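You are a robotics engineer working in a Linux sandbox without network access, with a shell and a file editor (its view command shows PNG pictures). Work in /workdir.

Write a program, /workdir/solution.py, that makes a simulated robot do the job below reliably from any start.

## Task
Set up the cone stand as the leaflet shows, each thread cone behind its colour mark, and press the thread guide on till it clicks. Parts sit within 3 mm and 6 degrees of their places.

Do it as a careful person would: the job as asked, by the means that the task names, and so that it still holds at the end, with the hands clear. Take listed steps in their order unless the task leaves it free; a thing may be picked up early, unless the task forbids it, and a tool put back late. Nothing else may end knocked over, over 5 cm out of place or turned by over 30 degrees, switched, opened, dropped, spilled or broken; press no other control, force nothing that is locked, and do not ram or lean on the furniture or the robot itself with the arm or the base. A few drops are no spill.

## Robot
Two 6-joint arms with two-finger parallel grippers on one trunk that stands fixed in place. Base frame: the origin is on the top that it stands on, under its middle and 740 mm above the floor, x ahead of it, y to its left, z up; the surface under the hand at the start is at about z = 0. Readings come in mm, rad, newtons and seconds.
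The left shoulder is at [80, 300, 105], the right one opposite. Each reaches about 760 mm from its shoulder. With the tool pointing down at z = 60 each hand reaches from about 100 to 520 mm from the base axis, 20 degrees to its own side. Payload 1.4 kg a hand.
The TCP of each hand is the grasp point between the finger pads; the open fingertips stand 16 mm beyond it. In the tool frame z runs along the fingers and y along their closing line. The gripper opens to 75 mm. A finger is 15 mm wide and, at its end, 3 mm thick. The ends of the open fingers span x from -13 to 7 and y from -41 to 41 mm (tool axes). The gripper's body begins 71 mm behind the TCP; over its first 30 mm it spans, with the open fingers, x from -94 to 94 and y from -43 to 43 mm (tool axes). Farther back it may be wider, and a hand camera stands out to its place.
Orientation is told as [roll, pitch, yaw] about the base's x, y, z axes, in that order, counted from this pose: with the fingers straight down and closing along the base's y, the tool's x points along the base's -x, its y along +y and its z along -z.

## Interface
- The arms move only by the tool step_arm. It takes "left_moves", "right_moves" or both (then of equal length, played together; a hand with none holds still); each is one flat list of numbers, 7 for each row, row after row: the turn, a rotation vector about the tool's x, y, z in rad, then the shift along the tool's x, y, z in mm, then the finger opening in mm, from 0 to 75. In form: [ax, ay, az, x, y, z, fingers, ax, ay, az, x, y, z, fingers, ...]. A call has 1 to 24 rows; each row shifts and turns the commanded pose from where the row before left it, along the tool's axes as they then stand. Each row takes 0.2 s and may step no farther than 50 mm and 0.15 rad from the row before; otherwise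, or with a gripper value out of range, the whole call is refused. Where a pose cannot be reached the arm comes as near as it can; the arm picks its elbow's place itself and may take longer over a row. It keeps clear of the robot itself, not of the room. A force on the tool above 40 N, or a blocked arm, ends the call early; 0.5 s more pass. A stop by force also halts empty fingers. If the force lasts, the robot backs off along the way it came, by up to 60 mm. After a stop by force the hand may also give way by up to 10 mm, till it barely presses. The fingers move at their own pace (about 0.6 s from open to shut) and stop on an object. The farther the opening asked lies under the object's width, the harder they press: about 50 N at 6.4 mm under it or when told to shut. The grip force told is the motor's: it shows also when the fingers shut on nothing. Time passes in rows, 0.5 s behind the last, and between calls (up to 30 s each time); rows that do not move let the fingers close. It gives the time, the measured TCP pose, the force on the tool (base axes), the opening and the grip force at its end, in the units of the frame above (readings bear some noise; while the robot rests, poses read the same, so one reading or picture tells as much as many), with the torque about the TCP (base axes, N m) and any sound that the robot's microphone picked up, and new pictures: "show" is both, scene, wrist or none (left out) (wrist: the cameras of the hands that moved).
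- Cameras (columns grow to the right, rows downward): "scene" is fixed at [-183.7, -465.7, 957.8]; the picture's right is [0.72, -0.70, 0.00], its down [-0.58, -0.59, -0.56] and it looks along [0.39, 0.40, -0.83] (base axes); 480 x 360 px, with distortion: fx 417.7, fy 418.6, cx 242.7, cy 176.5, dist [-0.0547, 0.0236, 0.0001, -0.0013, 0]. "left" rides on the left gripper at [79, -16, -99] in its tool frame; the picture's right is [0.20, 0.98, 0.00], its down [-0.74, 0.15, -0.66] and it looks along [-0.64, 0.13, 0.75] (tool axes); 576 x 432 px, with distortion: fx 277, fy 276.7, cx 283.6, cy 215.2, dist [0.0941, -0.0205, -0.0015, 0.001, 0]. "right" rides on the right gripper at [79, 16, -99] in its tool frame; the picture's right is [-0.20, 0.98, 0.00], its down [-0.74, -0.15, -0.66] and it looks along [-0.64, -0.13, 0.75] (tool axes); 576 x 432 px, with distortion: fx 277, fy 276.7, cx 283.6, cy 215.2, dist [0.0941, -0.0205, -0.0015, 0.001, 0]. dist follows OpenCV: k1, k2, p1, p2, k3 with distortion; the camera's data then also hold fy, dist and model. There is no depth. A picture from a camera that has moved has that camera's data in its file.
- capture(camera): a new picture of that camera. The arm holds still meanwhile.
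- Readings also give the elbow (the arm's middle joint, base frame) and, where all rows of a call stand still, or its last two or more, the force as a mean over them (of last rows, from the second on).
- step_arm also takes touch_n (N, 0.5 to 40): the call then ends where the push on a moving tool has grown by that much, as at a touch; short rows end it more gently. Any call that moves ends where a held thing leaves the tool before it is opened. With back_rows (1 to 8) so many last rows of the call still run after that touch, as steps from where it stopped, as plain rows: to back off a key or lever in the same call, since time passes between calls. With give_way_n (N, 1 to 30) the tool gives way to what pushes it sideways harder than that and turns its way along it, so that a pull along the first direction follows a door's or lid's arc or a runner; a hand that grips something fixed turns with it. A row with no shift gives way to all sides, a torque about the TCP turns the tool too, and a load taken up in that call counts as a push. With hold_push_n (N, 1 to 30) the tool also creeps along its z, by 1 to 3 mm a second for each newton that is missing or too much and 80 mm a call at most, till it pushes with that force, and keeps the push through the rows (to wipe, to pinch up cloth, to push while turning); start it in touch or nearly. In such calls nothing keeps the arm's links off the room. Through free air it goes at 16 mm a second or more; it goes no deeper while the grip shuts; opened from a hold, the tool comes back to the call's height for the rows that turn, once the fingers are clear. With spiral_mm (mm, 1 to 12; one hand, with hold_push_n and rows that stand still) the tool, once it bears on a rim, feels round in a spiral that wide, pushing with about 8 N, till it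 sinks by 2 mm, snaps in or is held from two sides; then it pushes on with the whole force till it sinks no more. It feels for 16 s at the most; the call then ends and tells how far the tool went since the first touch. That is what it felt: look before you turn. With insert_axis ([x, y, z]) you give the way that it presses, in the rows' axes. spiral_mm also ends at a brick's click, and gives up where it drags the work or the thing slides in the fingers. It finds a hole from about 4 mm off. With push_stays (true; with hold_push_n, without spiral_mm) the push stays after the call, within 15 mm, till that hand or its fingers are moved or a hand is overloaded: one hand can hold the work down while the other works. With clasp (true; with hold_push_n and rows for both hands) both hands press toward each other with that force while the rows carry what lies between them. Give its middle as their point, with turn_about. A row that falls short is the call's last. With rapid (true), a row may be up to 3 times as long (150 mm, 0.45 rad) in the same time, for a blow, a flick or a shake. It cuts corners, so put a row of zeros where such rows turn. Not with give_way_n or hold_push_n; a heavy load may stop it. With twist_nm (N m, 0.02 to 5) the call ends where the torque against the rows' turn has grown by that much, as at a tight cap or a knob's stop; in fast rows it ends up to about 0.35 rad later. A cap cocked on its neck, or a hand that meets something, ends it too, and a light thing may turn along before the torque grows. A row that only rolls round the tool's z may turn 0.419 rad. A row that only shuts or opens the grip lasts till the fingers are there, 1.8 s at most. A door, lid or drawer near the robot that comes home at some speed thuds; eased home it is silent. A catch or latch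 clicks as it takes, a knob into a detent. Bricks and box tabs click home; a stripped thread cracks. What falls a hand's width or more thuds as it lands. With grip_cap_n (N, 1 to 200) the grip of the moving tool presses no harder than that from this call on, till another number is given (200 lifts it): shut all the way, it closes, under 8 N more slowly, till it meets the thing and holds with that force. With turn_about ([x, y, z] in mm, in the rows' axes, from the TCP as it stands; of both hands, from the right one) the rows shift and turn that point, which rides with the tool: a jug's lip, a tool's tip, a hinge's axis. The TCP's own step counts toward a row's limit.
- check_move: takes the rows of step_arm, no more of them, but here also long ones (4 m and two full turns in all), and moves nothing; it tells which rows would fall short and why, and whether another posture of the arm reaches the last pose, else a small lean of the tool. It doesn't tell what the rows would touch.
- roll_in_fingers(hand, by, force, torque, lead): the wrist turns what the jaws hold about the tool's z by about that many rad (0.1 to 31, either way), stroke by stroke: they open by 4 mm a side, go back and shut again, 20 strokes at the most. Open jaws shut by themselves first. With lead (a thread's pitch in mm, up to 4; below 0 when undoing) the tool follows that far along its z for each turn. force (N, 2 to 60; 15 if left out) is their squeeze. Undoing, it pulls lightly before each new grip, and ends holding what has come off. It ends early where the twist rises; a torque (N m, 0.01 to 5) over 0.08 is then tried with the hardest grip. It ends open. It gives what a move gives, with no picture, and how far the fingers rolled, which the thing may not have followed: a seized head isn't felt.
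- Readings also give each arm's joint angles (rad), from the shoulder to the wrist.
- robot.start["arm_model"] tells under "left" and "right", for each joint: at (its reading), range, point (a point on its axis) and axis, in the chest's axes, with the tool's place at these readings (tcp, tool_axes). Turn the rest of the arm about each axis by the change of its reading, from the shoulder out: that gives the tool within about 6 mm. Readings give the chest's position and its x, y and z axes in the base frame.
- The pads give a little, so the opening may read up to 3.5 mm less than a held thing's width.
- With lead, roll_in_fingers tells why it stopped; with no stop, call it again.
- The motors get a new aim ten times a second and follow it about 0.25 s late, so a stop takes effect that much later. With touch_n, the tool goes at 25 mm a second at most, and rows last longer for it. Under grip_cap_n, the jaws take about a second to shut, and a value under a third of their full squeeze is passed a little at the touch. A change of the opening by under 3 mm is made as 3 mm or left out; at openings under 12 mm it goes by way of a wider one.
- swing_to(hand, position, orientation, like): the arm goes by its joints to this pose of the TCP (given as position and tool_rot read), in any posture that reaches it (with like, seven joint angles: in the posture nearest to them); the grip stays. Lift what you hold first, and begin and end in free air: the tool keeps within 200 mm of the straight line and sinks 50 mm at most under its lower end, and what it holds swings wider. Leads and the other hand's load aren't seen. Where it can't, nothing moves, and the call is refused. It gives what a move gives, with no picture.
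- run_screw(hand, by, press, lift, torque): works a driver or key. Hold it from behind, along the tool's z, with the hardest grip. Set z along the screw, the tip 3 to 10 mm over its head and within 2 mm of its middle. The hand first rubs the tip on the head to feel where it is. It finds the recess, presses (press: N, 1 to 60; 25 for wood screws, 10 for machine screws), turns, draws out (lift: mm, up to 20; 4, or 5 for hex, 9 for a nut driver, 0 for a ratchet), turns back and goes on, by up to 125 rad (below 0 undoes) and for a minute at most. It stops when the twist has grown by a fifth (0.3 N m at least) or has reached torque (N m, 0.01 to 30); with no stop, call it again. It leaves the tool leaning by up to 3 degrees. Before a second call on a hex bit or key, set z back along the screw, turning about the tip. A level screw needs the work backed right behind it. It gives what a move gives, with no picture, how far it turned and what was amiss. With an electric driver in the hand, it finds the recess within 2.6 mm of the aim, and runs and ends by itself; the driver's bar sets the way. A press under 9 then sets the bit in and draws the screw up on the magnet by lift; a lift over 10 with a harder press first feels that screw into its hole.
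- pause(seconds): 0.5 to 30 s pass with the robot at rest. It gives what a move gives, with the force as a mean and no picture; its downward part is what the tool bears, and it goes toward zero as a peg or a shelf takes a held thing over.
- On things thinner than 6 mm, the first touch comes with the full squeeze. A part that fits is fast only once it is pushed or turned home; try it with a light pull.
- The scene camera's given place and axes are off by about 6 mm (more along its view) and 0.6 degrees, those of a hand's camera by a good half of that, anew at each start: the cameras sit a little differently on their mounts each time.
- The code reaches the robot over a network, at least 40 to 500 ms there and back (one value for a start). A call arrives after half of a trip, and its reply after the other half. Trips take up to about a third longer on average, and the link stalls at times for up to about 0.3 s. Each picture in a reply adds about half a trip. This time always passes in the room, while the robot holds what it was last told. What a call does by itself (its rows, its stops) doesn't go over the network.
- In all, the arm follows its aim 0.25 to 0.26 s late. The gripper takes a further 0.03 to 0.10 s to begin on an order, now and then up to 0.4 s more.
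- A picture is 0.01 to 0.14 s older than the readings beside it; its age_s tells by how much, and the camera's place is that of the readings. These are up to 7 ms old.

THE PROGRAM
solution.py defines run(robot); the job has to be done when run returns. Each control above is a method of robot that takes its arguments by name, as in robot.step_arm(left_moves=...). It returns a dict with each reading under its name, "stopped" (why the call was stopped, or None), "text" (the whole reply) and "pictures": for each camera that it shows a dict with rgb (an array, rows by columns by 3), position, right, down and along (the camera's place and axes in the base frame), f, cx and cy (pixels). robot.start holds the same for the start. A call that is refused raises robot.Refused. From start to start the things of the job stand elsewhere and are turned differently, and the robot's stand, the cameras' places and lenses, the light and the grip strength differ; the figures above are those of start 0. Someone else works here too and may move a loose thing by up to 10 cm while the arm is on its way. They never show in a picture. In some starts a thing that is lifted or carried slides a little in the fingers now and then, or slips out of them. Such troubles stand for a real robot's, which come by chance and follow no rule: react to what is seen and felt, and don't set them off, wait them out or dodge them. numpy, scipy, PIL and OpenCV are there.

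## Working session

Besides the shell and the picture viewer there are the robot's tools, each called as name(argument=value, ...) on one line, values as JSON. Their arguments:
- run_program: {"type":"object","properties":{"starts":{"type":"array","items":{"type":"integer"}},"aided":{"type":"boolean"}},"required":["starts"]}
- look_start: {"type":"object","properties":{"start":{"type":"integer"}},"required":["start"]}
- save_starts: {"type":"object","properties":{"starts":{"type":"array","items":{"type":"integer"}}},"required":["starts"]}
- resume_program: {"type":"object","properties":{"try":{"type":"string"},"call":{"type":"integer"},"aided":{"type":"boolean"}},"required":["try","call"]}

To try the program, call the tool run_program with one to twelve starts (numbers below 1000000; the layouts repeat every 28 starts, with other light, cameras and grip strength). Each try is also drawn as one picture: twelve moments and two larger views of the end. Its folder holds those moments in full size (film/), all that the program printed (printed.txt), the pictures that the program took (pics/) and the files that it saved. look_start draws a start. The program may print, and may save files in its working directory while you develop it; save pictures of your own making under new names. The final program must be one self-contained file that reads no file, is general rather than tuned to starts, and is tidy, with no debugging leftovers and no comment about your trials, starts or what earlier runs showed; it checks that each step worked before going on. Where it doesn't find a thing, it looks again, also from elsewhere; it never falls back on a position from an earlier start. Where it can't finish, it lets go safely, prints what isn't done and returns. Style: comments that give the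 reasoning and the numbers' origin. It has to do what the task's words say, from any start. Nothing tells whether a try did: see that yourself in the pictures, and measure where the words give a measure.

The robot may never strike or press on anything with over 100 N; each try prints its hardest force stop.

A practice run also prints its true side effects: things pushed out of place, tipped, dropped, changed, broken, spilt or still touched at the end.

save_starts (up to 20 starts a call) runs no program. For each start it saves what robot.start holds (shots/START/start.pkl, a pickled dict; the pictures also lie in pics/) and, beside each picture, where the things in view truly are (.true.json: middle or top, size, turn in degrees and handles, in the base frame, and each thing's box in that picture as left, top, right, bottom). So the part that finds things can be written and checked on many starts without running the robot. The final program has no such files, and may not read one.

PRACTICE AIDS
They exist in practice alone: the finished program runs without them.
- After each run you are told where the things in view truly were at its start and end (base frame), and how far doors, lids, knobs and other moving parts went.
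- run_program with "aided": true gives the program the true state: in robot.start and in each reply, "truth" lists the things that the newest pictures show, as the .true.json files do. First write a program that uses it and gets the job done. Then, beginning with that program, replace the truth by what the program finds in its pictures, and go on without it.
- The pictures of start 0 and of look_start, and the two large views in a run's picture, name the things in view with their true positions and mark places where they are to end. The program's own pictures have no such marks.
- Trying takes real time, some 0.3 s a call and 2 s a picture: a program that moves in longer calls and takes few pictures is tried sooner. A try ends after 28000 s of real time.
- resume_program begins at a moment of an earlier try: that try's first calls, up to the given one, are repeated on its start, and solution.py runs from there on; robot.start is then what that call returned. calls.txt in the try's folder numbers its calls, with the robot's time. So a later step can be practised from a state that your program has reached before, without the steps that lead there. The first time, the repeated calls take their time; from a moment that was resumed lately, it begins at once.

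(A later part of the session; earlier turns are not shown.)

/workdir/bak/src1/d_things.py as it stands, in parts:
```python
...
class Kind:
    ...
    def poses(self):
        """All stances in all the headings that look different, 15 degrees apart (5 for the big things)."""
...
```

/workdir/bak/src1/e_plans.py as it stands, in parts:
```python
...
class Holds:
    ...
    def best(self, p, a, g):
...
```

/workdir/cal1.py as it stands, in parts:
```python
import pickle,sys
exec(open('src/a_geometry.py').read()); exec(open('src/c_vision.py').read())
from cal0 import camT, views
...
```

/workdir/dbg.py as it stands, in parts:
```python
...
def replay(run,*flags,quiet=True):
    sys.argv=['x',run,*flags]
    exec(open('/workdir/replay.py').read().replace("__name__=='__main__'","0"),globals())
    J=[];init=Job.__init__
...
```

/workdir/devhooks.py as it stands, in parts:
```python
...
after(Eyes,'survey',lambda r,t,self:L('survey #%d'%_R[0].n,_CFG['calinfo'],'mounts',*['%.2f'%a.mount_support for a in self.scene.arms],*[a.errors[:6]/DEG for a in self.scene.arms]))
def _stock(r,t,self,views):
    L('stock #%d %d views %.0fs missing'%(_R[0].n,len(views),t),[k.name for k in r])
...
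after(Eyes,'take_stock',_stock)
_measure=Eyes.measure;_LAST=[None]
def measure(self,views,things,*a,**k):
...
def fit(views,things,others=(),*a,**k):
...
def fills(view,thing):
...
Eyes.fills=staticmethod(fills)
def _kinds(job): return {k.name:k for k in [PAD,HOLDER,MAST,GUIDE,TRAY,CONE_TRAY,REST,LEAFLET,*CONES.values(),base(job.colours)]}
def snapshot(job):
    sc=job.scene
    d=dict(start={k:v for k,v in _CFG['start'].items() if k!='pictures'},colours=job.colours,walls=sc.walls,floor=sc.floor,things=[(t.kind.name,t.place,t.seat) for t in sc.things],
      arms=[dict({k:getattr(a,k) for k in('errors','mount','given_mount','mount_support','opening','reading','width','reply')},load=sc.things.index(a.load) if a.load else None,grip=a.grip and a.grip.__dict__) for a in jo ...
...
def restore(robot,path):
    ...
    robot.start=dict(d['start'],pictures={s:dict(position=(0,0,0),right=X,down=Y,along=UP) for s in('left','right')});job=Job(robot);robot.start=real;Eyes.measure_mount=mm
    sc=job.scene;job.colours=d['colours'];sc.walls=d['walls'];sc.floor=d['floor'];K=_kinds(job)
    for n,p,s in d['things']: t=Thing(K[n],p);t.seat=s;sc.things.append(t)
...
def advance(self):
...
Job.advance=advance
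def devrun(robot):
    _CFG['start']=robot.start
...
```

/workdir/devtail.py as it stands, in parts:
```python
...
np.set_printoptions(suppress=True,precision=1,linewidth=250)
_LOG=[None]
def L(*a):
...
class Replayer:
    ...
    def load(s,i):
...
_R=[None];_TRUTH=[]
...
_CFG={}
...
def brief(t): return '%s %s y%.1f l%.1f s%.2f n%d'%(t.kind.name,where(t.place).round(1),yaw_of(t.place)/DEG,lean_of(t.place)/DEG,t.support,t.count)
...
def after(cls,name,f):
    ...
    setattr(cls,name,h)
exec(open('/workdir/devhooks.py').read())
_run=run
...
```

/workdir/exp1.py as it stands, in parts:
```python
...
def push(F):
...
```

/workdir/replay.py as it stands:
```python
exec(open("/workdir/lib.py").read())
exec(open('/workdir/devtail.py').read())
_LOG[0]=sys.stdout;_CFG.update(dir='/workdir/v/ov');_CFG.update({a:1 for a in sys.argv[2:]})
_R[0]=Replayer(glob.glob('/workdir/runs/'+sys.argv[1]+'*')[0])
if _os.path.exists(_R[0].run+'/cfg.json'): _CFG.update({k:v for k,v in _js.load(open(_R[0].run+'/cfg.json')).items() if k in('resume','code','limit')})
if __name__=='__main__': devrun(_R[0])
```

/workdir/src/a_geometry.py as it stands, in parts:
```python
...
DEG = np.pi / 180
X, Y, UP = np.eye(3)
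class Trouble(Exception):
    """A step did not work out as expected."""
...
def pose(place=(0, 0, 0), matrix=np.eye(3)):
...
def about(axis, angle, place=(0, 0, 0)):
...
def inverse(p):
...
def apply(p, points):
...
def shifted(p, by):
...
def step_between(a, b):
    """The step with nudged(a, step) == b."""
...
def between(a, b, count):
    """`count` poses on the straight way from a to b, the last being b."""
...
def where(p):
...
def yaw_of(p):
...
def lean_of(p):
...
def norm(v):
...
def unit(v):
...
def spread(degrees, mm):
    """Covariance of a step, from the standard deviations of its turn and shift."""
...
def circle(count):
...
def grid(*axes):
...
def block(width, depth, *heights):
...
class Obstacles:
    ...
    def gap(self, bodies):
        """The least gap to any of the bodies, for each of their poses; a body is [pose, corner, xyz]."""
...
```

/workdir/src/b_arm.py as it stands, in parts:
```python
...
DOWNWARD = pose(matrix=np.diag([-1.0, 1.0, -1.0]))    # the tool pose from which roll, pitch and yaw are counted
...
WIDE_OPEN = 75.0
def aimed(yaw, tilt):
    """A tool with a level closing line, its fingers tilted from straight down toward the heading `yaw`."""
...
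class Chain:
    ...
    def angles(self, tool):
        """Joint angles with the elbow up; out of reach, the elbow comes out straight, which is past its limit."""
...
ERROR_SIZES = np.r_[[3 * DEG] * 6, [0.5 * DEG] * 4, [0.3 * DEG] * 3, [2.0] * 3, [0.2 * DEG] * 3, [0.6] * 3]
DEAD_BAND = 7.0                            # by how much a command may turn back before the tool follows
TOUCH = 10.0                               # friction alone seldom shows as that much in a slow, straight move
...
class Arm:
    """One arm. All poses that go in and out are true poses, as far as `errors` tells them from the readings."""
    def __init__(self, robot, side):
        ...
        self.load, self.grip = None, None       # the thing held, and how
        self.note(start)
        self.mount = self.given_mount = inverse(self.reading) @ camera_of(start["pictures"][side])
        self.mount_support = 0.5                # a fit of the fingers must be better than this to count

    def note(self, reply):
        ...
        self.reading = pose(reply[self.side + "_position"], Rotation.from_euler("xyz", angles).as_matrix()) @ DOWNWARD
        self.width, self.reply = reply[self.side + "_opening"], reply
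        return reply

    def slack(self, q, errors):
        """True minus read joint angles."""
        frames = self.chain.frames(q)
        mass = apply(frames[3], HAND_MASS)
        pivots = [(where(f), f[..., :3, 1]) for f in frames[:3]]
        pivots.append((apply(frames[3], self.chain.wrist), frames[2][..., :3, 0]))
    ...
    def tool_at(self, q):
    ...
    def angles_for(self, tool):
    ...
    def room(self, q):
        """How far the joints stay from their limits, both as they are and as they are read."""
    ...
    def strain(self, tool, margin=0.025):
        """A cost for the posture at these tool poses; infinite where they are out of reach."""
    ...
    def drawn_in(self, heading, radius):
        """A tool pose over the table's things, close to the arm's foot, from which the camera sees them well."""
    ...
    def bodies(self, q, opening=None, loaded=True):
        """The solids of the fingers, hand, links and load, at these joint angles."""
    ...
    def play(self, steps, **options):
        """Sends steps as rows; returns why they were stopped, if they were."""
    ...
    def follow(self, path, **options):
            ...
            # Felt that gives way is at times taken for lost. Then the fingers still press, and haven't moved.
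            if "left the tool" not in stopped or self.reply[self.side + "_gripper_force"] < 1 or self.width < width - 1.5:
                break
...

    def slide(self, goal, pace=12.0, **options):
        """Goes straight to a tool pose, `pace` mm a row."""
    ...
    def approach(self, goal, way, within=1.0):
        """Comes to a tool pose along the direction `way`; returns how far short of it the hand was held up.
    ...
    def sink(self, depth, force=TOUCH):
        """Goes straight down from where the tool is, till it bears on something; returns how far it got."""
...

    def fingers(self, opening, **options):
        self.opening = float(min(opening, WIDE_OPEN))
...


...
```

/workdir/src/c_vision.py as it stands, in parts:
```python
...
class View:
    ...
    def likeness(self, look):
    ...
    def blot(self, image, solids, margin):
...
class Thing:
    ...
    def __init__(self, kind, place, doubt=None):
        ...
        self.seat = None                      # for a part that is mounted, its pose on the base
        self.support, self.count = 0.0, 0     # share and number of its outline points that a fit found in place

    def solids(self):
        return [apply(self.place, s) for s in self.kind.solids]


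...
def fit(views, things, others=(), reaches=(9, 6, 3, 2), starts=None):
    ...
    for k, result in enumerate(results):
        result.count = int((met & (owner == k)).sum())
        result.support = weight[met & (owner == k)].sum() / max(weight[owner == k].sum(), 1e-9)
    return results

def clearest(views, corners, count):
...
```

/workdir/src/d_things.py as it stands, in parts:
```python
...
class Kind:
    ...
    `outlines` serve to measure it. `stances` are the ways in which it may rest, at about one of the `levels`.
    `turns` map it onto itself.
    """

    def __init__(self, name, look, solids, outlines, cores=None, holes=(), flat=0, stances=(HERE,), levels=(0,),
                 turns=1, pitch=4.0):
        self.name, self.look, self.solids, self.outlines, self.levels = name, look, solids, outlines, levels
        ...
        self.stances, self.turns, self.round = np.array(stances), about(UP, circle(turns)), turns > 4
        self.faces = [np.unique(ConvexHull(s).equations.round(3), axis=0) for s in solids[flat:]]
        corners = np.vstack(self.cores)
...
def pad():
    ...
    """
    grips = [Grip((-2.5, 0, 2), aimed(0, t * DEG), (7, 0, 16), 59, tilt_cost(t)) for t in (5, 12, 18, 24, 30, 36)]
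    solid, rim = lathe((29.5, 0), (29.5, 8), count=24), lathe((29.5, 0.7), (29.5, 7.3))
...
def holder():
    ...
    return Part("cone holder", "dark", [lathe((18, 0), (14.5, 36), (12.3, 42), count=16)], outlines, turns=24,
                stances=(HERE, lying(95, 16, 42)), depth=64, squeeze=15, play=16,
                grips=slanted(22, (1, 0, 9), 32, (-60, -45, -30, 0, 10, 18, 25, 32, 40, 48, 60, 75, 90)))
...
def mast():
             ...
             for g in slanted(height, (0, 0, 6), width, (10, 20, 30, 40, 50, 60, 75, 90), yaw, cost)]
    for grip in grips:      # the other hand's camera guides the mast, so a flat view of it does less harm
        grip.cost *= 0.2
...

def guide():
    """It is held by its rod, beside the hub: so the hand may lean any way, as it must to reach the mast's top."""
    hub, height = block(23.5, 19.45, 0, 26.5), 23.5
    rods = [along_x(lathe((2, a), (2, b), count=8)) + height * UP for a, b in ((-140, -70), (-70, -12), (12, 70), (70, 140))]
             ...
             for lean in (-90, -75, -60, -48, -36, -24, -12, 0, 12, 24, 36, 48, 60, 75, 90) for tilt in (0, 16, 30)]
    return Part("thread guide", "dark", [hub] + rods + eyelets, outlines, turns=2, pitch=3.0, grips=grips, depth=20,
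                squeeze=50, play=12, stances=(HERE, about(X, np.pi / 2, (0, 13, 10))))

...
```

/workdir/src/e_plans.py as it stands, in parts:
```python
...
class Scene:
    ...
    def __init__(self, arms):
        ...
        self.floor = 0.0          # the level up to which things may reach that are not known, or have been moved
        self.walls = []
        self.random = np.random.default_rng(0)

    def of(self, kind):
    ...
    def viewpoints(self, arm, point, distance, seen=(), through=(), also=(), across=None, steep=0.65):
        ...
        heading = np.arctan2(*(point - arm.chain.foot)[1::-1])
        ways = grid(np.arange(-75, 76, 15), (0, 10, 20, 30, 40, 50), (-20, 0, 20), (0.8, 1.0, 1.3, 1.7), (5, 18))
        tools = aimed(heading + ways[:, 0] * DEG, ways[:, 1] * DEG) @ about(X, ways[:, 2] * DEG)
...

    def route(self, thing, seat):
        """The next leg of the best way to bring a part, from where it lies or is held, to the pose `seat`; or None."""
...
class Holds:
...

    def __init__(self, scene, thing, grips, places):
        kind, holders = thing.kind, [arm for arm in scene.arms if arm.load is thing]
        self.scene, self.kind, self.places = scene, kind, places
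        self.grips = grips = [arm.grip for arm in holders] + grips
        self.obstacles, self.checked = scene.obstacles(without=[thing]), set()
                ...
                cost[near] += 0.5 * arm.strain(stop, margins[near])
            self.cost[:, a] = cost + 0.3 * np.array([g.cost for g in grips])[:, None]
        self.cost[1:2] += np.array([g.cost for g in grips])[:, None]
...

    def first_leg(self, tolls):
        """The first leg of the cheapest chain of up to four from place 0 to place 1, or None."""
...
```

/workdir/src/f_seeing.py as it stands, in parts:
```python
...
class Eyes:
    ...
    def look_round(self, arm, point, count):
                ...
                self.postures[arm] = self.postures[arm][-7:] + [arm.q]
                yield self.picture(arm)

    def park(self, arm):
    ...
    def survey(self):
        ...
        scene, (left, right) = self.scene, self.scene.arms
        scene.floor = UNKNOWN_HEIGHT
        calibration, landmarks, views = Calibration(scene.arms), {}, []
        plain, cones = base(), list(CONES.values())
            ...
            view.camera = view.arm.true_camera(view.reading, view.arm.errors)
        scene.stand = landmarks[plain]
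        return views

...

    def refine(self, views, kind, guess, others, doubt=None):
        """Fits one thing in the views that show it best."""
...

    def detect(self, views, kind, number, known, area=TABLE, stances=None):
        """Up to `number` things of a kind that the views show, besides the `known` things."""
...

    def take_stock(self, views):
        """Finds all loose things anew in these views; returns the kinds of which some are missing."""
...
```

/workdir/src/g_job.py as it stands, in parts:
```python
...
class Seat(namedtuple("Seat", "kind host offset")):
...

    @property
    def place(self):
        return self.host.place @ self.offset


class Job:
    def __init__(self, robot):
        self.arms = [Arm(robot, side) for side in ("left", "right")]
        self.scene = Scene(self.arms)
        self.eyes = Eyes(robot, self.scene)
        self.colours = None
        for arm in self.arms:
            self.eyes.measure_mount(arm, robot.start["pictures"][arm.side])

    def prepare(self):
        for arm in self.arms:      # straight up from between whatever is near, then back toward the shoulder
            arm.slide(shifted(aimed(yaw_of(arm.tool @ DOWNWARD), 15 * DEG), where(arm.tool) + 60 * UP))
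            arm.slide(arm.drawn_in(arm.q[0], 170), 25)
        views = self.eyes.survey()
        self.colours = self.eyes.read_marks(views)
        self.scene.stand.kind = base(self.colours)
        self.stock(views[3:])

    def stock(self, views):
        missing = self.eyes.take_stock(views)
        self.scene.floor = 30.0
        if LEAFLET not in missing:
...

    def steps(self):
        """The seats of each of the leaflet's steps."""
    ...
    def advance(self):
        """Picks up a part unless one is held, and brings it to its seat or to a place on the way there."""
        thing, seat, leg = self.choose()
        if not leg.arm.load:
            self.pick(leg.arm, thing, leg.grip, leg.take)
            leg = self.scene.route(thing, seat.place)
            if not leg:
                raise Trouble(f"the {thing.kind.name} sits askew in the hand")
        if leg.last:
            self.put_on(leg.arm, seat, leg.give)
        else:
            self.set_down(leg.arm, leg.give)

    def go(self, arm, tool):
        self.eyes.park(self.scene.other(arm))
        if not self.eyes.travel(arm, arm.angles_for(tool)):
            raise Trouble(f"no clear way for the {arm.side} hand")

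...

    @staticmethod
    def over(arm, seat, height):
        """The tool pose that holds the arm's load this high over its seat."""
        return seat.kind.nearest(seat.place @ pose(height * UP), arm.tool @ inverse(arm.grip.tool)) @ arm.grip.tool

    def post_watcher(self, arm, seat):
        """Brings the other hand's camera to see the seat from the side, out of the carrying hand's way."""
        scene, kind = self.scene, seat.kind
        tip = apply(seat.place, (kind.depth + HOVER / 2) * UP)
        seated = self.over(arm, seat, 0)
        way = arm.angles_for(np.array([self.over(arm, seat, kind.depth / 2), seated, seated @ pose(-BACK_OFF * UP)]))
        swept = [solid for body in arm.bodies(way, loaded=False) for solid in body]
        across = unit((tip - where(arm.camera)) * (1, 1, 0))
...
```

```bash
cd /workdir; cp -r src bak/src3; python3 - <<'E'
from sub import *
# ---- arm
sub('src/b_arm.py','''        self.width, self.reply = reply[self.side + "_opening"], reply
        return reply
''','''        self.width, self.reply = reply[self.side + "_opening"], reply
        self.heard += str(reply.get("heard", ""))
        return reply

    @property
    def holding(self):
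        return self.width > 1.5 and self.reply[self.side + "_gripper_force"] > 1
''','''        self.note(start)
''','''        self.heard = ""
        self.note(start)
''','''self.reply[self.side + "_gripper_force"] < 1 or self.width < width - 1.5''','not self.holding or self.width < width - 1.5',
'''DEAD_BAND = 7.0 ''','''STIFFNESS = np.array([80, 80, 80, 10, 10, 10]) * 1000.0    # of the joints, N mm / rad, from lag against force
FINGERTIP = np.array([7.0, 0, 16])         # the lowest corner of fingers that tilt forward
HARDEST_PUSH = 36                          # push fits take up to 30 N, and the arm stops itself at 40
DEAD_BAND = 7.0 ''',
'''    def fingers(self''','''    def yielding(self, q):
        """How far each joint gives way, for each newton with which the fingertips press straight down."""
        heights = apply(self.tool_at(q[..., None, :] + 1e-4 * np.eye(7, 6, -1)), FINGERTIP)[..., 2]
        return (heights[..., :1] - heights[..., 1:]) / 1e-4 / STIFFNESS

    def press(self, done):
        """Presses down on what the fingertips touch, 3 N more at a time, till done() holds; then eases off.

        A command that merely went down would also push sideways, since the wrist is softer than the arm. So each
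        joint's command goes ahead by just what that joint will give way.
        """
        ramp = self.chain.tool(self.chain.angles(self.reading) + np.outer(np.arange(HARDEST_PUSH + 1), self.yielding(self.q)))
        for level in range(3, HARDEST_PUSH + 1, 3):
            if self.play(step_between(ramp[level - 3:level], ramp[level - 2:level + 1])):
                raise Trouble(f"the {self.side} arm {self.reply['stopped']}")
            force = np.array(self.reply[self.side + "_force"])
            if done() or force[2] > HARDEST_PUSH - 3 or force[2] < 0.6 * level - 4 or norm(force[:2]) > 8:
                break
        self.play(step_between(ramp[level:0:-1], ramp[level - 1::-1]))

    def fingers(self''')
# ---- vision
sub('src/c_vision.py','''        self.support, self.count = 0.0, 0     # share and number of its outline points that a fit found in place
''','''        self.shown, self.count = 0, 0         # how many of its outline points a fit sought, and found in place
        self.support = 0.0                    # the share of those found
''','''        result.count = int((met & (owner == k)).sum())
''','''        result.shown, result.count = (owner == k).sum(), (met & (owner == k)).sum()
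''')
# ---- things
sub('src/d_things.py','''    `turns` map it onto itself.
''','''    `turns` map it onto itself; `lookalikes` don't, but give it much the same outline.
''','turns=1, pitch=4.0):','turns=1, lookalikes=(), pitch=4.0):','''        self.faces = [''','''        self.lookalikes = lookalikes
        self.faces = [''',
'''stances=(HERE, lying(95, 16, 42)), depth''','''stances=(HERE, lying(95, 16, 42)), lookalikes=[about(X, np.pi, 42 * UP)], depth''',
'aimed(0, t * DEG), (7, 0, 16), 59','aimed(0, t * DEG), FINGERTIP, 59',
'''    for grip in grips:      # the other''','''    grips += [Grip((0, 3, height), aimed(np.pi / 2, t * DEG), (-5.1, 0, 16), 14, 3 + tilt_cost(t))     # for when it lies flat
              for height in (180, 150) for t in (55, 65, 77, 90)]
    for grip in grips:      # the other''',
'grips=grips, depth=20,','grips=grips, depth=18,','stances=(HERE, about(X, np.pi / 2, (0, 13, 10))))','stances=(HERE, about(X, np.pi / 2, (0, 13, 10)), about(X, np.pi, 26.5 * UP)))')
# ---- plans
sub('src/e_plans.py','''        self.walls = []
''','''        self.walls = []
        self.setbacks = []        # tool poses at which something went wrong; others are preferred
''','grid(np.arange(-75, 76, 15), (0, 10, 20, 30, 40, 50), (-20','grid(np.arange(-105, 106, 15), np.arange(-20, 51, 10), (-20')
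cut('src/e_plans.py','    def route(self','Leg = ','''    def misgivings(self, tools):
        """A cost for tool poses that are like those of earlier setbacks."""
        steps = [step_between(tool, tools) * (4, 4, 4, 0.02, 0.02, 0.02) for tool in self.setbacks]
        return sum(2 * np.exp(-norm(step) ** 2) for step in steps)

    def route(self, thing, seat=None):
        """The next leg of the best way for a part to the pose `seat`, or else to the table; None if there is none."""
        kind = thing.kind
        yaws = about(UP, circle(12))
        standing = [] if kind is MAST else HERE[None] if kind.round else yaws[:6]      # the mast would topple
        toppled = [y @ s for s in kind.stances[1:2] for y in yaws]
        for stances in ([], standing, [*standing, *toppled]):
            spare, crowding = self.spare_places(thing, np.reshape(stances, (-1, 4, 4)))
            holds = Holds(self, thing, np.concatenate([[thing.place, thing.place if seat is None else seat], spare]))
            goals = np.r_[False, seat is not None, [seat is None] * len(spare)].astype(bool)
            leg = holds.first_leg(np.r_[0, 0, RELAY_COST + crowding], goals)
            if leg and (len(stances) or leg.cost < RELAY_COST):
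                break
        return leg

    def pressing(self, point):
        """The best arm and tool pose for pressing down on a point with shut fingers, or None."""
        ways = grid(circle(24), np.arange(0, 71, 10) * DEG)
        tools = pose(point) @ aimed(ways[:, 0], ways[:, 1]) @ pose(-FINGERTIP)
        raised, obstacles, options = shifted(tools, BACK_OFF * UP), self.obstacles(without=self.of(GUIDE) + self.of(MAST)), []
        for arm in self.arms:
            q = arm.angles_for(tools)
            cost = arm.strain(tools, 0.07) + arm.strain(raised) + ways[:, 1] ** 2 + self.misgivings(tools)
            fine = (arm.room(q + HARDEST_PUSH * arm.yielding(q)) > 0) & (obstacles.gap(arm.bodies(q, 0)) > 15)
            options += [(c, arm, tool) for c, tool in zip(cost[fine], tools[fine]) if np.isfinite(c)]
        return min(options, key=lambda option: option[0])[1:] if options else None


''')
sub('src/e_plans.py','def __init__(self, scene, thing, grips, places):','def __init__(self, scene, thing, places):','for arm in holders] + grips','for arm in holders] + kind.grips',
'''            self.cost[:, a] = cost + 0.3''','''            cost[near] += scene.misgivings(self.tools[near])
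            self.cost[:, a] = cost + 0.3''')
cut('src/e_plans.py','    def first_leg',None,'''    def first_leg(self, tolls, goals):
        """The first leg of the cheapest chain of up to four from place 0 to one of the goals, or None."""
        while True:
            cost = self.cost.min(3).reshape(len(self.places), -1)
            rest = np.where(goals, 0, np.inf)       # the cost from each place on
            links = []
            for _ in range(4):
                arrive = cost + (rest + tolls)[:, None]
                arrive[0] = np.inf
                through = cost + arrive.min(0)
                links.append((through.argmin(1), arrive.argmin(0)))
                rest = np.where(goals, 0, through.min(1))
            if not np.isfinite(rest[0]):
                return None
            legs, p = [], 0
            for ways, ends in links[::-1]:
                if not goals[p]:
                    legs.append((p, *divmod(ways[p], len(self.grips)), ends[ways[p]]))
                    p = legs[-1][3]
            if not any([self.check(place, a) for p, a, _, end in legs for place in (p, end)]):
                _, a, g, end = legs[0]
                take, give = (self.tools[p, g, self.cost[p, a, g].argmin()] for p in (0, end))
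                return Leg(rest[0], self.scene.arms[a], self.grips[g], take, give, end == 1)
''')
# ---- seeing
sub('src/f_seeing.py','''                yield self.picture(arm)
''','''                view = self.picture(arm)
                view.blot(view.free, [s for a in self.scene.arms if a.load for s in a.load.solids()], 6)
                yield view
''','''        scene.stand = landmarks[plain]
''','''        scene.stand, tray = landmarks[plain], landmarks[FULL_TRAY]
        tray.kind = TRAY
        scene.things += [Thing(PAD, tray.place @ pose(p)) for p in PAD_PLACES] + [Thing(MAST, tray.place @ pose(MAST_PLACE))]
''','''        scene.floor = UNKNOWN_HEIGHT
        calibration''','''        scene.floor, scene.things = UNKNOWN_HEIGHT, []
        calibration''')
cut('src/f_seeing.py','    def refine','    def detect','''    @staticmethod
    def refine(views, kind, guess, others):
        """Fits one thing in the views that show it best."""
        doubt = spread(10, 6) if isinstance(kind, Part) else spread((0.2, 0.2, 4), (8, 8, 0.7))
        if kind is MAST and lean_of(guess) < 10 * DEG:      # it mirrors the wood, but it stands only in a socket
            doubt = spread(0.7, 2)
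        chosen = [views[k] for k in clearest(views, apply(guess, np.vstack(kind.cores)), 3)] or views[-1:]
        found = [fit(chosen, [Thing(kind, guess @ twist, doubt)], others, reaches=(10, 10, 7, 4, 3, 2))[0]
                 for twist in (HERE, *kind.lookalikes)]
        return max(found, key=lambda thing: thing.support + 0.1 * (thing is found[0]))

''')
cut('src/f_seeing.py','    def take_stock',None,'''    def fills(self, views, thing):
        """Whether a thing's look fills its outline; that tells more than edges do where dark stands on dark."""
        others = [s for t in self.scene.loose() if t not in (thing, self.scene.stand) for s in t.solids()]
        hits = []
        for view in views:
            inside = cv2.erode(1 - view.blot(np.ones_like(view.free), thing.solids()[:1], 1), np.ones((7, 7), np.uint8))
            hits += list(view.likeness(thing.kind.look)[view.blot(inside & view.free, others, 1) > 0] > -0.5)
        return len(hits) < 60 or np.mean(hits) > 0.75

    def confirm(self, views, thing):
        """Whether a thing is still there, which holds unless near views show otherwise. Its pose is kept up."""
        kind = thing.kind
        views = [v for v in views if norm(apply(thing.place, kind.middle) - where(v.camera)) < 380 + kind.radius]
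        if not views or (thing.seat is not None and kind is HOLDER):
            return self.fills(views, thing)
        found = self.refine(views, kind, thing.place, [t for t in self.scene.loose() if t is not thing])
        if found.shown > 30 and not found.convincing:
            return False
        if found.shown > 30 and thing.seat is None:
            thing.place = found.place
        self.scene.update()
        return thing.seat is None or found.shown <= 30 or norm(where(found.place) - where(thing.place)) < 9

    def take_stock(self, views, doubted):
        """Brings the scene in line with these views. Returns the missing kinds of part, and the base if it is missing.

        Mounted parts can't get away, so only those in `doubted` are checked.
        """
        scene, missing = self.scene, []

        def seek(kind, near, stances=None, without=None):
            known = [t for t in scene.loose() if t is not without and not (without is scene.stand and t.seat is not None)]
            return self.detect(views, kind, 1, known, np.asarray(near)[:2, None] + (-130, 130), stances)

        for thing in [t for t in scene.loose() if not isinstance(t.kind, Part)]:     # faint things stay as known if not found
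            if not self.confirm(views, thing):
                headings = about(UP, yaw_of(thing.place) + np.arange(-45, 46, 5) * DEG)
                found = seek(thing.kind, where(thing.place), [headings], thing)
                thing.place = found[0].place if found else thing.place
                missing += [thing.kind] * (thing is scene.stand and not found)
                scene.update()
        for thing in [t for t in scene.loose() if isinstance(t.kind, Part) and (t.seat is None or t in doubted)]:
            if not self.confirm(views, thing):
                scene.things.remove(thing)
        if not scene.of(MAST):
            scene.things.append(Thing(MAST, scene.of(TRAY)[0].place @ pose(MAST_PLACE)))
            if not self.refine(views, MAST, scene.things[-1].place, scene.loose()[:-1]).convincing:
                scene.things.pop()
        for kind in (PAD, HOLDER, *CONES.values(), GUIDE, MAST):
            number = (len(SPINDLES) if kind in (PAD, HOLDER) else 1) - len(scene.of(kind))
            stances = [shifted(MAST.headed(MAST.stances[1]), 4 * UP)] if kind is MAST else None
            found = self.detect(views, kind, number, scene.loose(), stances=stances) if number else []
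            scene.things += found
            missing += [kind] * (len(found) < number)
        for kind, parts in ((CONE_TRAY, list(CONES.values())), (REST, [GUIDE])):
            places = [where(t.place) for t in scene.things if t.kind in parts]
            if places and not scene.of(kind):
                scene.things += seek(kind, np.mean(places, 0))
        if not scene.of(LEAFLET):
            scene.things += seek(LEAFLET, where(scene.stand.place) + 230 * X, [about(UP, np.arange(-40, 41, 5) * DEG)])
        if scene.of(LEAFLET):
            del scene.walls[1:]
        return missing

    def search(self, spots, views=(), doubted=()):
        """Looks round these spots and takes stock; while something is missing, it looks farther afield."""
        scene, views, missing = self.scene, list(views), list(CONES.values())
        for stage in range(4):
            scene.floor = UNKNOWN_HEIGHT if set(missing) & set(CONES.values()) else 55.0     # a holder on a tray
            for arm in scene.arms:
                for spot in spots:
                    views += self.look_round(arm, spot, int(arm.sign * spot[1] > -180) + int(arm.sign * spot[1] > -40))
            before = scene.loose()
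            missing = self.take_stock(views, doubted) if views else missing
            if not missing:
                break
            if stage == 0:      # where they were, or where their like are kept
                homes = [TRAY if kind in (PAD, HOLDER, MAST) else REST if kind is GUIDE else CONE_TRAY for kind in missing]
                spots = [*spots[-1:], *(where(t.place) for t in before if t not in scene.things or t.kind in homes)][:4]
            else:
                spots = grid([(400,), (180,), ()][stage - 1], np.arange(-520, 400, 180), (20,))
        scene.floor = 55.0 if missing else 30.0
        if scene.stand.kind in missing:
            raise Trouble("the base is not to be seen")

    def measure(self, views, things):
        """Refits things that should be about where they are believed to be, and notes their poses."""
        scene = self.scene
        scene.update()
        guesses = [Thing(t.kind if t in scene.loose() else t.kind.held, t.place,
                         spread(0.7 if t is scene.stand or t.seat is not None else 1.5 if t.kind is MAST else 4, 3))
                   for t in things]
        found = fit(views, guesses, [t for t in scene.things if t not in things], reaches=(16, 12, 8, 5, 3, 2, 2))
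        for result in found:
            if not result.convincing:
                raise Trouble(f"the {result.kind.name} is not where it was")
        for thing, result in zip(things, found):
            thing.place = result.place
            if thing.seat is not None:
                thing.seat = inverse(scene.stand.place) @ thing.place
            for arm in scene.arms:
                if arm.load is thing:
                    arm.grip = Grip(0 * UP, inverse(thing.place) @ arm.tool, 0 * UP, arm.grip.width)
        scene.update()
''')
sub('src/c_vision.py','''    def solids(self):
''','''    @property
    def convincing(self):
        """Whether a fit found the thing. A base that is off along its length would still meet its long edges."""
        return self.count >= 20 and self.support > (0.75 if self.kind.name == "base" and self.shown > 150 else 0.5)

    def solids(self):
''')
# ---- job
cut('src/g_job.py','class Job','    def steps','''class Job:
    def __init__(self, robot):
        self.arms = [Arm(robot, side) for side in ("left", "right")]
        self.scene = Scene(self.arms)
        self.eyes = Eyes(robot, self.scene)
        self.colours = None                   # of the marks
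        self.part, self.seat = None, None     # what is being worked on
        self.clicked = False
        for arm in self.arms:
            self.eyes.measure_mount(arm, robot.start["pictures"][arm.side])

    def prepare(self):
        for arm in self.arms:      # straight up from between whatever is near, then back toward the shoulder
            arm.slide(shifted(aimed(yaw_of(arm.tool @ DOWNWARD), 15 * DEG), where(arm.tool) * (1, 1, 0) + 175 * UP))
            arm.slide(arm.drawn_in(arm.q[0], 170), 25)
        views = self.eyes.survey()
        self.colours = self.eyes.read_marks(views)
        self.scene.stand.kind = base(self.colours)
        self.eyes.search([], views[3:])

''')
sub('src/g_job.py','''        thing, seat, leg = self.choose()
        if not leg.arm.load:
''','''        self.part = None
        thing, seat, leg = self.choose()
        self.part, self.seat = thing, seat
        if not leg.arm.load:
            self.scene.setbacks.append(leg.take)      # till it has turned out otherwise
''','''                raise Trouble(f"the {thing.kind.name} sits askew in the hand")
        if leg.last:
            self.put_on(leg.arm, seat, leg.give)
        else:
            self.set_down(leg.arm, leg.give)
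''','''                raise Trouble(f"the {thing.kind.name} sits askew in the hand")
            self.scene.setbacks.pop()
        self.scene.setbacks.append(leg.give)
        if leg.last:
            self.put_on(leg.arm, seat, leg.give)
        else:
            self.set_down(leg.arm, leg.give)
            self.look([leg.arm], thing)
        self.scene.setbacks.pop()
''')
cut('src/g_job.py','    def post_watcher',None,'''    def post_watcher(self, arm, seat, seen=()):
        """Brings the other hand's camera to see the seat from the side, out of the carrying hand's way."""
        scene, kind = self.scene, seat.kind
        tip = apply(seat.place, (kind.depth + HOVER / 2) * UP)
        seated = self.over(arm, seat, 0)
        way = arm.angles_for(np.array([self.over(arm, seat, kind.depth / 2), seated, seated @ pose(-BACK_OFF * UP)]))
        swept = [solid for body in arm.bodies(way, loaded=False) for solid in body]
        across = unit((tip - where((scene.other(arm) if seen else arm).camera)) * (1, 1, 0))
        return self.eyes.go_to_see(scene.other(arm), tip, 150, seen=seen, also=swept, across=across, steep=0.45)

    @staticmethod
    def offset(thing, seat):
        """How far a part is above its seat, beside it, and turned from it."""
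        step = step_between(seat.place, seat.kind.nearest(thing.place, seat.place))
        return step[5], norm(step[3:5]), norm(step[:3])

    def enter(self, arm, seat, cameras, thorough):
        """Lines the load up over its seat and lowers it by a part of the way; tells whether it went on."""
        thing, depth = arm.load, seat.kind.depth
        for _ in range(3):
            views = [self.eyes.picture(camera) for camera in cameras]
            self.eyes.measure(views, (seat.host, thing))
            miss = step_between(arm.tool, self.over(arm, seat, depth + HOVER))
            if norm(miss[3:]) < 8 and norm(miss[:3]) < 2.5 * DEG:
                if thorough and len(cameras) > 1 and self.post_watcher(arm, seat, [cameras[1].q]):
                    self.eyes.measure(views + [self.eyes.picture(cameras[1])], (seat.host, thing))
                break
            arm.slide(self.over(arm, seat, depth + HOVER), 4)
        arm.approach(self.over(arm, seat, depth + 4), -UP, 0.6)
        arm.sink((where(arm.tool) - where(self.over(arm, seat, depth - 16)))[2])
        self.look(cameras, seat.host, thing)
        above, beside, turned = self.offset(thing, seat)
        return above < depth - 7 and beside < 4.5 and turned < 10 * DEG

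    def put_on(self, arm, seat, tool):
        scene, thing = self.scene, arm.load
        kind, depth = thing.kind, thing.kind.depth
        self.go(arm, shifted(tool, (depth + HOVER) * UP))
        cameras = [arm, scene.other(arm)] if self.post_watcher(arm, seat) else [arm]
        for attempt in range(3):      # the mast's foot is out of its own hand's sight, so that takes a third view
            if self.enter(arm, seat, cameras, attempt or kind is MAST):
                break
            arm.slide(shifted(arm.tool, (depth + HOVER - self.offset(thing, seat)[0]) * UP), 6)
        else:
            raise Trouble(f"the {kind.name} does not go on")
        arm.sink(self.offset(thing, seat)[0] + 3)
        scene.update()
        if self.offset(thing, seat)[0] > 7:
            raise Trouble(f"the {kind.name} sticks on its way down")
        self.mount(thing, seat)
        self.release(arm)
        if kind is HOLDER:
            seated = self.eyes.fills([self.eyes.picture(arm)], thing)
        else:       # the task's 3 mm and 6 degrees, and 2 mm more for what the pictures may be off by
            self.look(cameras, seat.host, thing)
            seated = np.all(np.abs(self.offset(thing, seat)) < (5, 5, 6 * DEG))
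            self.mount(thing, seat)
        if not seated:
            raise Trouble(f"the {kind.name} does not sit right")

    def mount(self, thing, seat):
        thing.place = seat.kind.nearest(seat.place, thing.place) if seat.kind.round else seat.place
        thing.seat = inverse(self.scene.stand.place) @ thing.place

    def set_down(self, arm, tool):
        self.go(arm, shifted(tool, LIFT * UP))
        if not arm.approach(shifted(tool, 10 * UP), -UP, 3.0):
            arm.sink((where(arm.tool) - where(tool))[2] + 8)
        self.release(arm)

    def release(self, arm):
        self.scene.update()
        opening = arm.grip.width + arm.load.kind.play
        arm.load = None
        arm.fingers(opening)
        arm.slide(arm.tool @ pose(-BACK_OFF * UP), 8)

    def press_guide(self):
        """Held by its rod, the guide would cant under a firm push. So the shut fingers press on the hub itself."""
        self.part, guide = None, self.scene.of(GUIDE)[0]
        top = apply(guide.place, HUB_TOP * UP)
        arm, tool = self.scene.pressing(top) or (None, None)
        if not arm:
            raise Trouble("no hand can press on the thread guide")
        self.scene.setbacks.append(tool)
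        self.go(arm, shifted(tool, BACK_OFF * UP))
        self.look([arm], guide)
        arm.fingers(0)
        tool = shifted(tool, apply(guide.place, HUB_TOP * UP) - top)
        arm.approach(shifted(tool, 4 * UP), -UP)
        arm.heard = ""
        arm.sink(16, 7)
        arm.press(lambda: "snap" in arm.heard or "click" in arm.heard)
        self.clicked = "snap" in arm.heard or "click" in arm.heard
        arm.slide(shifted(arm.tool, BACK_OFF * UP))
        arm.fingers(40)
        if not self.clicked:
            raise Trouble("the thread guide did not click")

    def get_clear(self, arm):
        """Takes a hand out of whatever it was in the middle of. It keeps a part that it still holds."""
        scene, thing = self.scene, arm.load
        arm.fingers(arm.opening)
        scene.update()
        above, beside, _ = self.offset(thing, self.seat) if thing else (0, 0, 0)
        if thing and arm.holding:
            rise = thing.kind.depth + HOVER - above if beside < 25 else LIFT + 10 - np.vstack(thing.solids())[:, 2].min()
            if rise > 5:
                arm.slide(shifted(arm.tool, rise * UP), 6)
            return
        if thing and beside < 8 and above < thing.kind.depth + 2 * HOVER:      # it may have dropped into place
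            self.mount(thing, self.seat)
        elif thing:
            scene.things.remove(thing)
        arm.load, obstacles = None, scene.obstacles(arm)
        if arm.opening < WIDE_OPEN and (thing or arm.holding):
            arm.fingers(max(arm.width, arm.grip.width if thing else 0) + 12)
        if obstacles.gap(arm.bodies(arm.q[None]))[0] < 15 or thing:
            ways = [between(arm.tool, shifted(arm.tool, BACK_OFF * way), 4) for way in (-arm.tool[:3, 2], UP)]
            ways = [way for way in ways if np.isfinite(arm.strain(way[-1], 0))]
            if ways:
                arm.slide(max(ways, key=lambda way: obstacles.gap(arm.bodies(arm.angles_for(way))).sum())[-1], 8)

    def put_aside(self, arm):
        leg = self.scene.route(arm.load)
        if not leg:
            raise Trouble(f"no room to put the {arm.load.kind.name} down")
        self.set_down(arm, leg.give)

    def regain(self):
        """After a setback: frees the hands, and finds out where everything is now."""
        scene, part = self.scene, self.part
        for arm in self.arms:
            self.get_clear(arm)
        for arm in self.arms:
            if arm.load:
                try:
                    self.look([arm], arm.load)
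                except Trouble:       # it has turned in the fingers
                    self.put_aside(arm)
        spots = [where(scene.stand.place)] + [where(t.place) * (1, 1, 0) for t in [part] if t and not any(a.load for a in self.arms)]
        self.eyes.search(spots, doubted=[part])
        for seat in self.open_seats():
            for thing in scene.of(seat.kind):
                if thing.seat is None and thing in scene.loose() and np.all(np.abs(self.offset(thing, seat)) < (7, 7, 10 * DEG)):
                    self.mount(thing, seat)

    def work(self):
        """Goes on with the job from wherever it stands."""
        if self.colours is None:
            self.prepare()
        else:
            self.regain()
        while self.open_seats():
            self.advance()
        if not self.clicked:
            self.press_guide()

    def leave(self):
        """Puts down what is held and takes the hands away."""
        for arm in self.arms:
            self.get_clear(arm)
            if arm.load:
                self.put_aside(arm)
        for arm in self.arms:
            self.eyes.park(arm)
            arm.fingers(WIDE_OPEN)

    def report(self):
        if self.colours is None:
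            return "Not done: nothing is set up, as the stand and its parts were not found."
        if self.open_seats():
            names = ", ".join(seat.kind.name for seat in self.open_seats())
            return f"Not done: still to go on are {names}, and the parts of any later steps."
        return "Done." if self.clicked else "Not done: the thread guide is on the mast, but it has not clicked."


def run(robot):
    job = Job(robot)
    for task, tries in ((job.work, 20), (job.leave, 3)):
        for _ in range(tries):
            try:
                task()
                break
            except (Trouble, robot.Refused) as trouble:
                print("Setback:", trouble)
    print(job.report())
''')
sub('src/d_things.py','''def guide():''','''HUB_TOP = 26.5


def guide():''','block(23.5, 19.45, 0, 26.5)','block(23.5, 19.45, 0, HUB_TOP)','about(X, np.pi, 26.5 * UP)','about(X, np.pi, HUB_TOP * UP)')
# ---- hooks
cut('devhooks.py','def _stock','_measure=','''def _stock(r,t,self,views,*a):
    L('stock #%d %d views %.0fs missing'%(_R[0].n,len(views),t),[k.name for k in r])
    L('   ','; '.join('%s %s l%.0f'%(t.kind.name.replace('thread ','').replace('cone h','h').replace('felt ',''),apply(t.place,t.kind.middle).round().astype(int),lean_of(t.place)/DEG)+(' s%.2f'%t.support if t.support else '') for t in self.scene.things if t.seat is None))
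after(Eyes,'take_stock',_stock)
after(Eyes,'confirm',lambda r,t,self,views,thing:None if r else L('  GONE',thing.kind.name,where(thing.place).round(),brief(_LAST[0][1][0])))
''')
cut('devhooks.py','_fills=','def _kinds','''after(Eyes,'fills',lambda r,t,self,views,thing:None if r else L('  NOT FILLED',thing.kind.name))
after(Arm,'press',lambda r,t,self,*a:L('  press #%d'%_R[0].n,self.heard))
def print(*a,**k):
    import builtins
    if 'file' in k: return builtins.print(*a,**k)
    if _LOG[0]: L('!! #%d'%_R[0].n,*a)
    if a[0]!='Setback:' and not isinstance(_R[0],Replayer): builtins.print(*a)
''')
cut('devhooks.py','def devrun',None,'''_regain=Job.regain
def regain(self):
    if _CFG.pop('fresh',0): return
    _CFG['troubles']=_CFG.get('troubles',0)+1
    if _CFG['troubles']>_CFG.get('most',6): raise Enough
    _regain(self)
Job.regain=regain
_press=Job.press_guide
def press_guide(self):
    if not isinstance(_R[0],Replayer): snapshot(self)
    _press(self)
Job.press_guide=press_guide
def devrun(robot):
    global Job
    _CFG['start']=robot.start;J=Job
    try:
        if _CFG.get('resume'):
            import glob as _g
            run_,n=_CFG['resume'];job=restore(robot,_g.glob('/workdir/runs/%s*/snap/%d.pkl'%(run_,n))[0]);robot.n=n
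            exec(_CFG.get('code',''),dict(globals(),job=job));Job=lambda r:job;_CFG['fresh']=1
        _run(robot)
    except Enough: L('limit reached')
    finally: Job=J
''')
sub('devhooks.py',"walls=sc.walls,floor","walls=sc.walls,setbacks=sc.setbacks,floor","sc.floor=d['floor'];","sc.floor=d['floor'];sc.setbacks=d.get('setbacks',[]);")
sub('devtail.py',"if k in('resume'" if False else "_LOG=[None]","_LOG=[None]")
sub('replay.py',"('resume','code','limit')","('resume','code','limit','most')")
E
python3 build.py
cat > t.py <<'E'
exec(open('dbg.py').read())
def hook():
    def lr(self,arm,point,count):
        near = [t for t in self.scene.things if norm((where(t.place) - point)[:2]) < 100]
        import builtins;builtins.print(arm.side,point.round(),len(list(self.scene.viewpoints(arm,point,260,through=near))))
        return g(self,arm,point,count)
    g=Eyes.look_round;Eyes.look_round=lr
job=replay('012_start0')
E
python3 t.py
```

```text
1929 lines
right [182. -76.   7.] 51
right [ 253. -409.   60.] 83
right [203. 271.  19.] 44
left [178. -74.   7.] 0
```

```bash
cd /workdir && ls && wc -l src/* && cat devcfg.json | cut -c1-300 && cat t.py
```

```text
__pycache__
bak
build.py
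cal0.py
cal1.pkl
cal1.py
cal2.pkl
cal2.py
cal3.py
cal4.py
cal5.py
cal6.py
dbg.py
det0.py
dev.py
devcfg.json
devhooks.py
devtail.py
exp1.py
geo.py
hand0.py
hand1.py
jq.py
kfit.py
kin.py
lastcall.py
lib.py
lk.py
lk2.py
mont.py
old
parts0.py
parts1.py
pics
plantest.py
replay.py
runs
setexp.py
shots
solution.py
sq.py
src
start0
sub.py
t.py
tab.py
v
z1.py
z2.py
  163 src/a_geometry.py
  282 src/b_arm.py
  265 src/c_vision.py
  226 src/d_things.py
  244 src/e_plans.py
  345 src/f_seeing.py
  313 src/g_job.py
 1838 total
{"resume": ["021_start3", 461], "draw": 1, "code": "job.advance();snapshot(job);L('snap',_R[0].n)\nsc=job.scene;g=sc.of(GUIDE)[0]\nways=grid(circle(24),np.arange(0,61,10)*DEG)\nbest=None\nfor a in job.arms:\n    tools=pose(apply(g.place,26.5*UP))@aimed(ways[:,0],ways[:,1])@pose((-7,0,-16))\n    cost
exec(open('dbg.py').read())
def hook():
    def lr(self,arm,point,count):
        near = [t for t in self.scene.things if norm((where(t.place) - point)[:2]) < 100]
        import builtins;builtins.print(arm.side,point.round(),len(list(self.scene.viewpoints(arm,point,260,through=near))))
        return g(self,arm,point,count)
    g=Eyes.look_round;Eyes.look_round=lr
job=replay('012_start0')
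```

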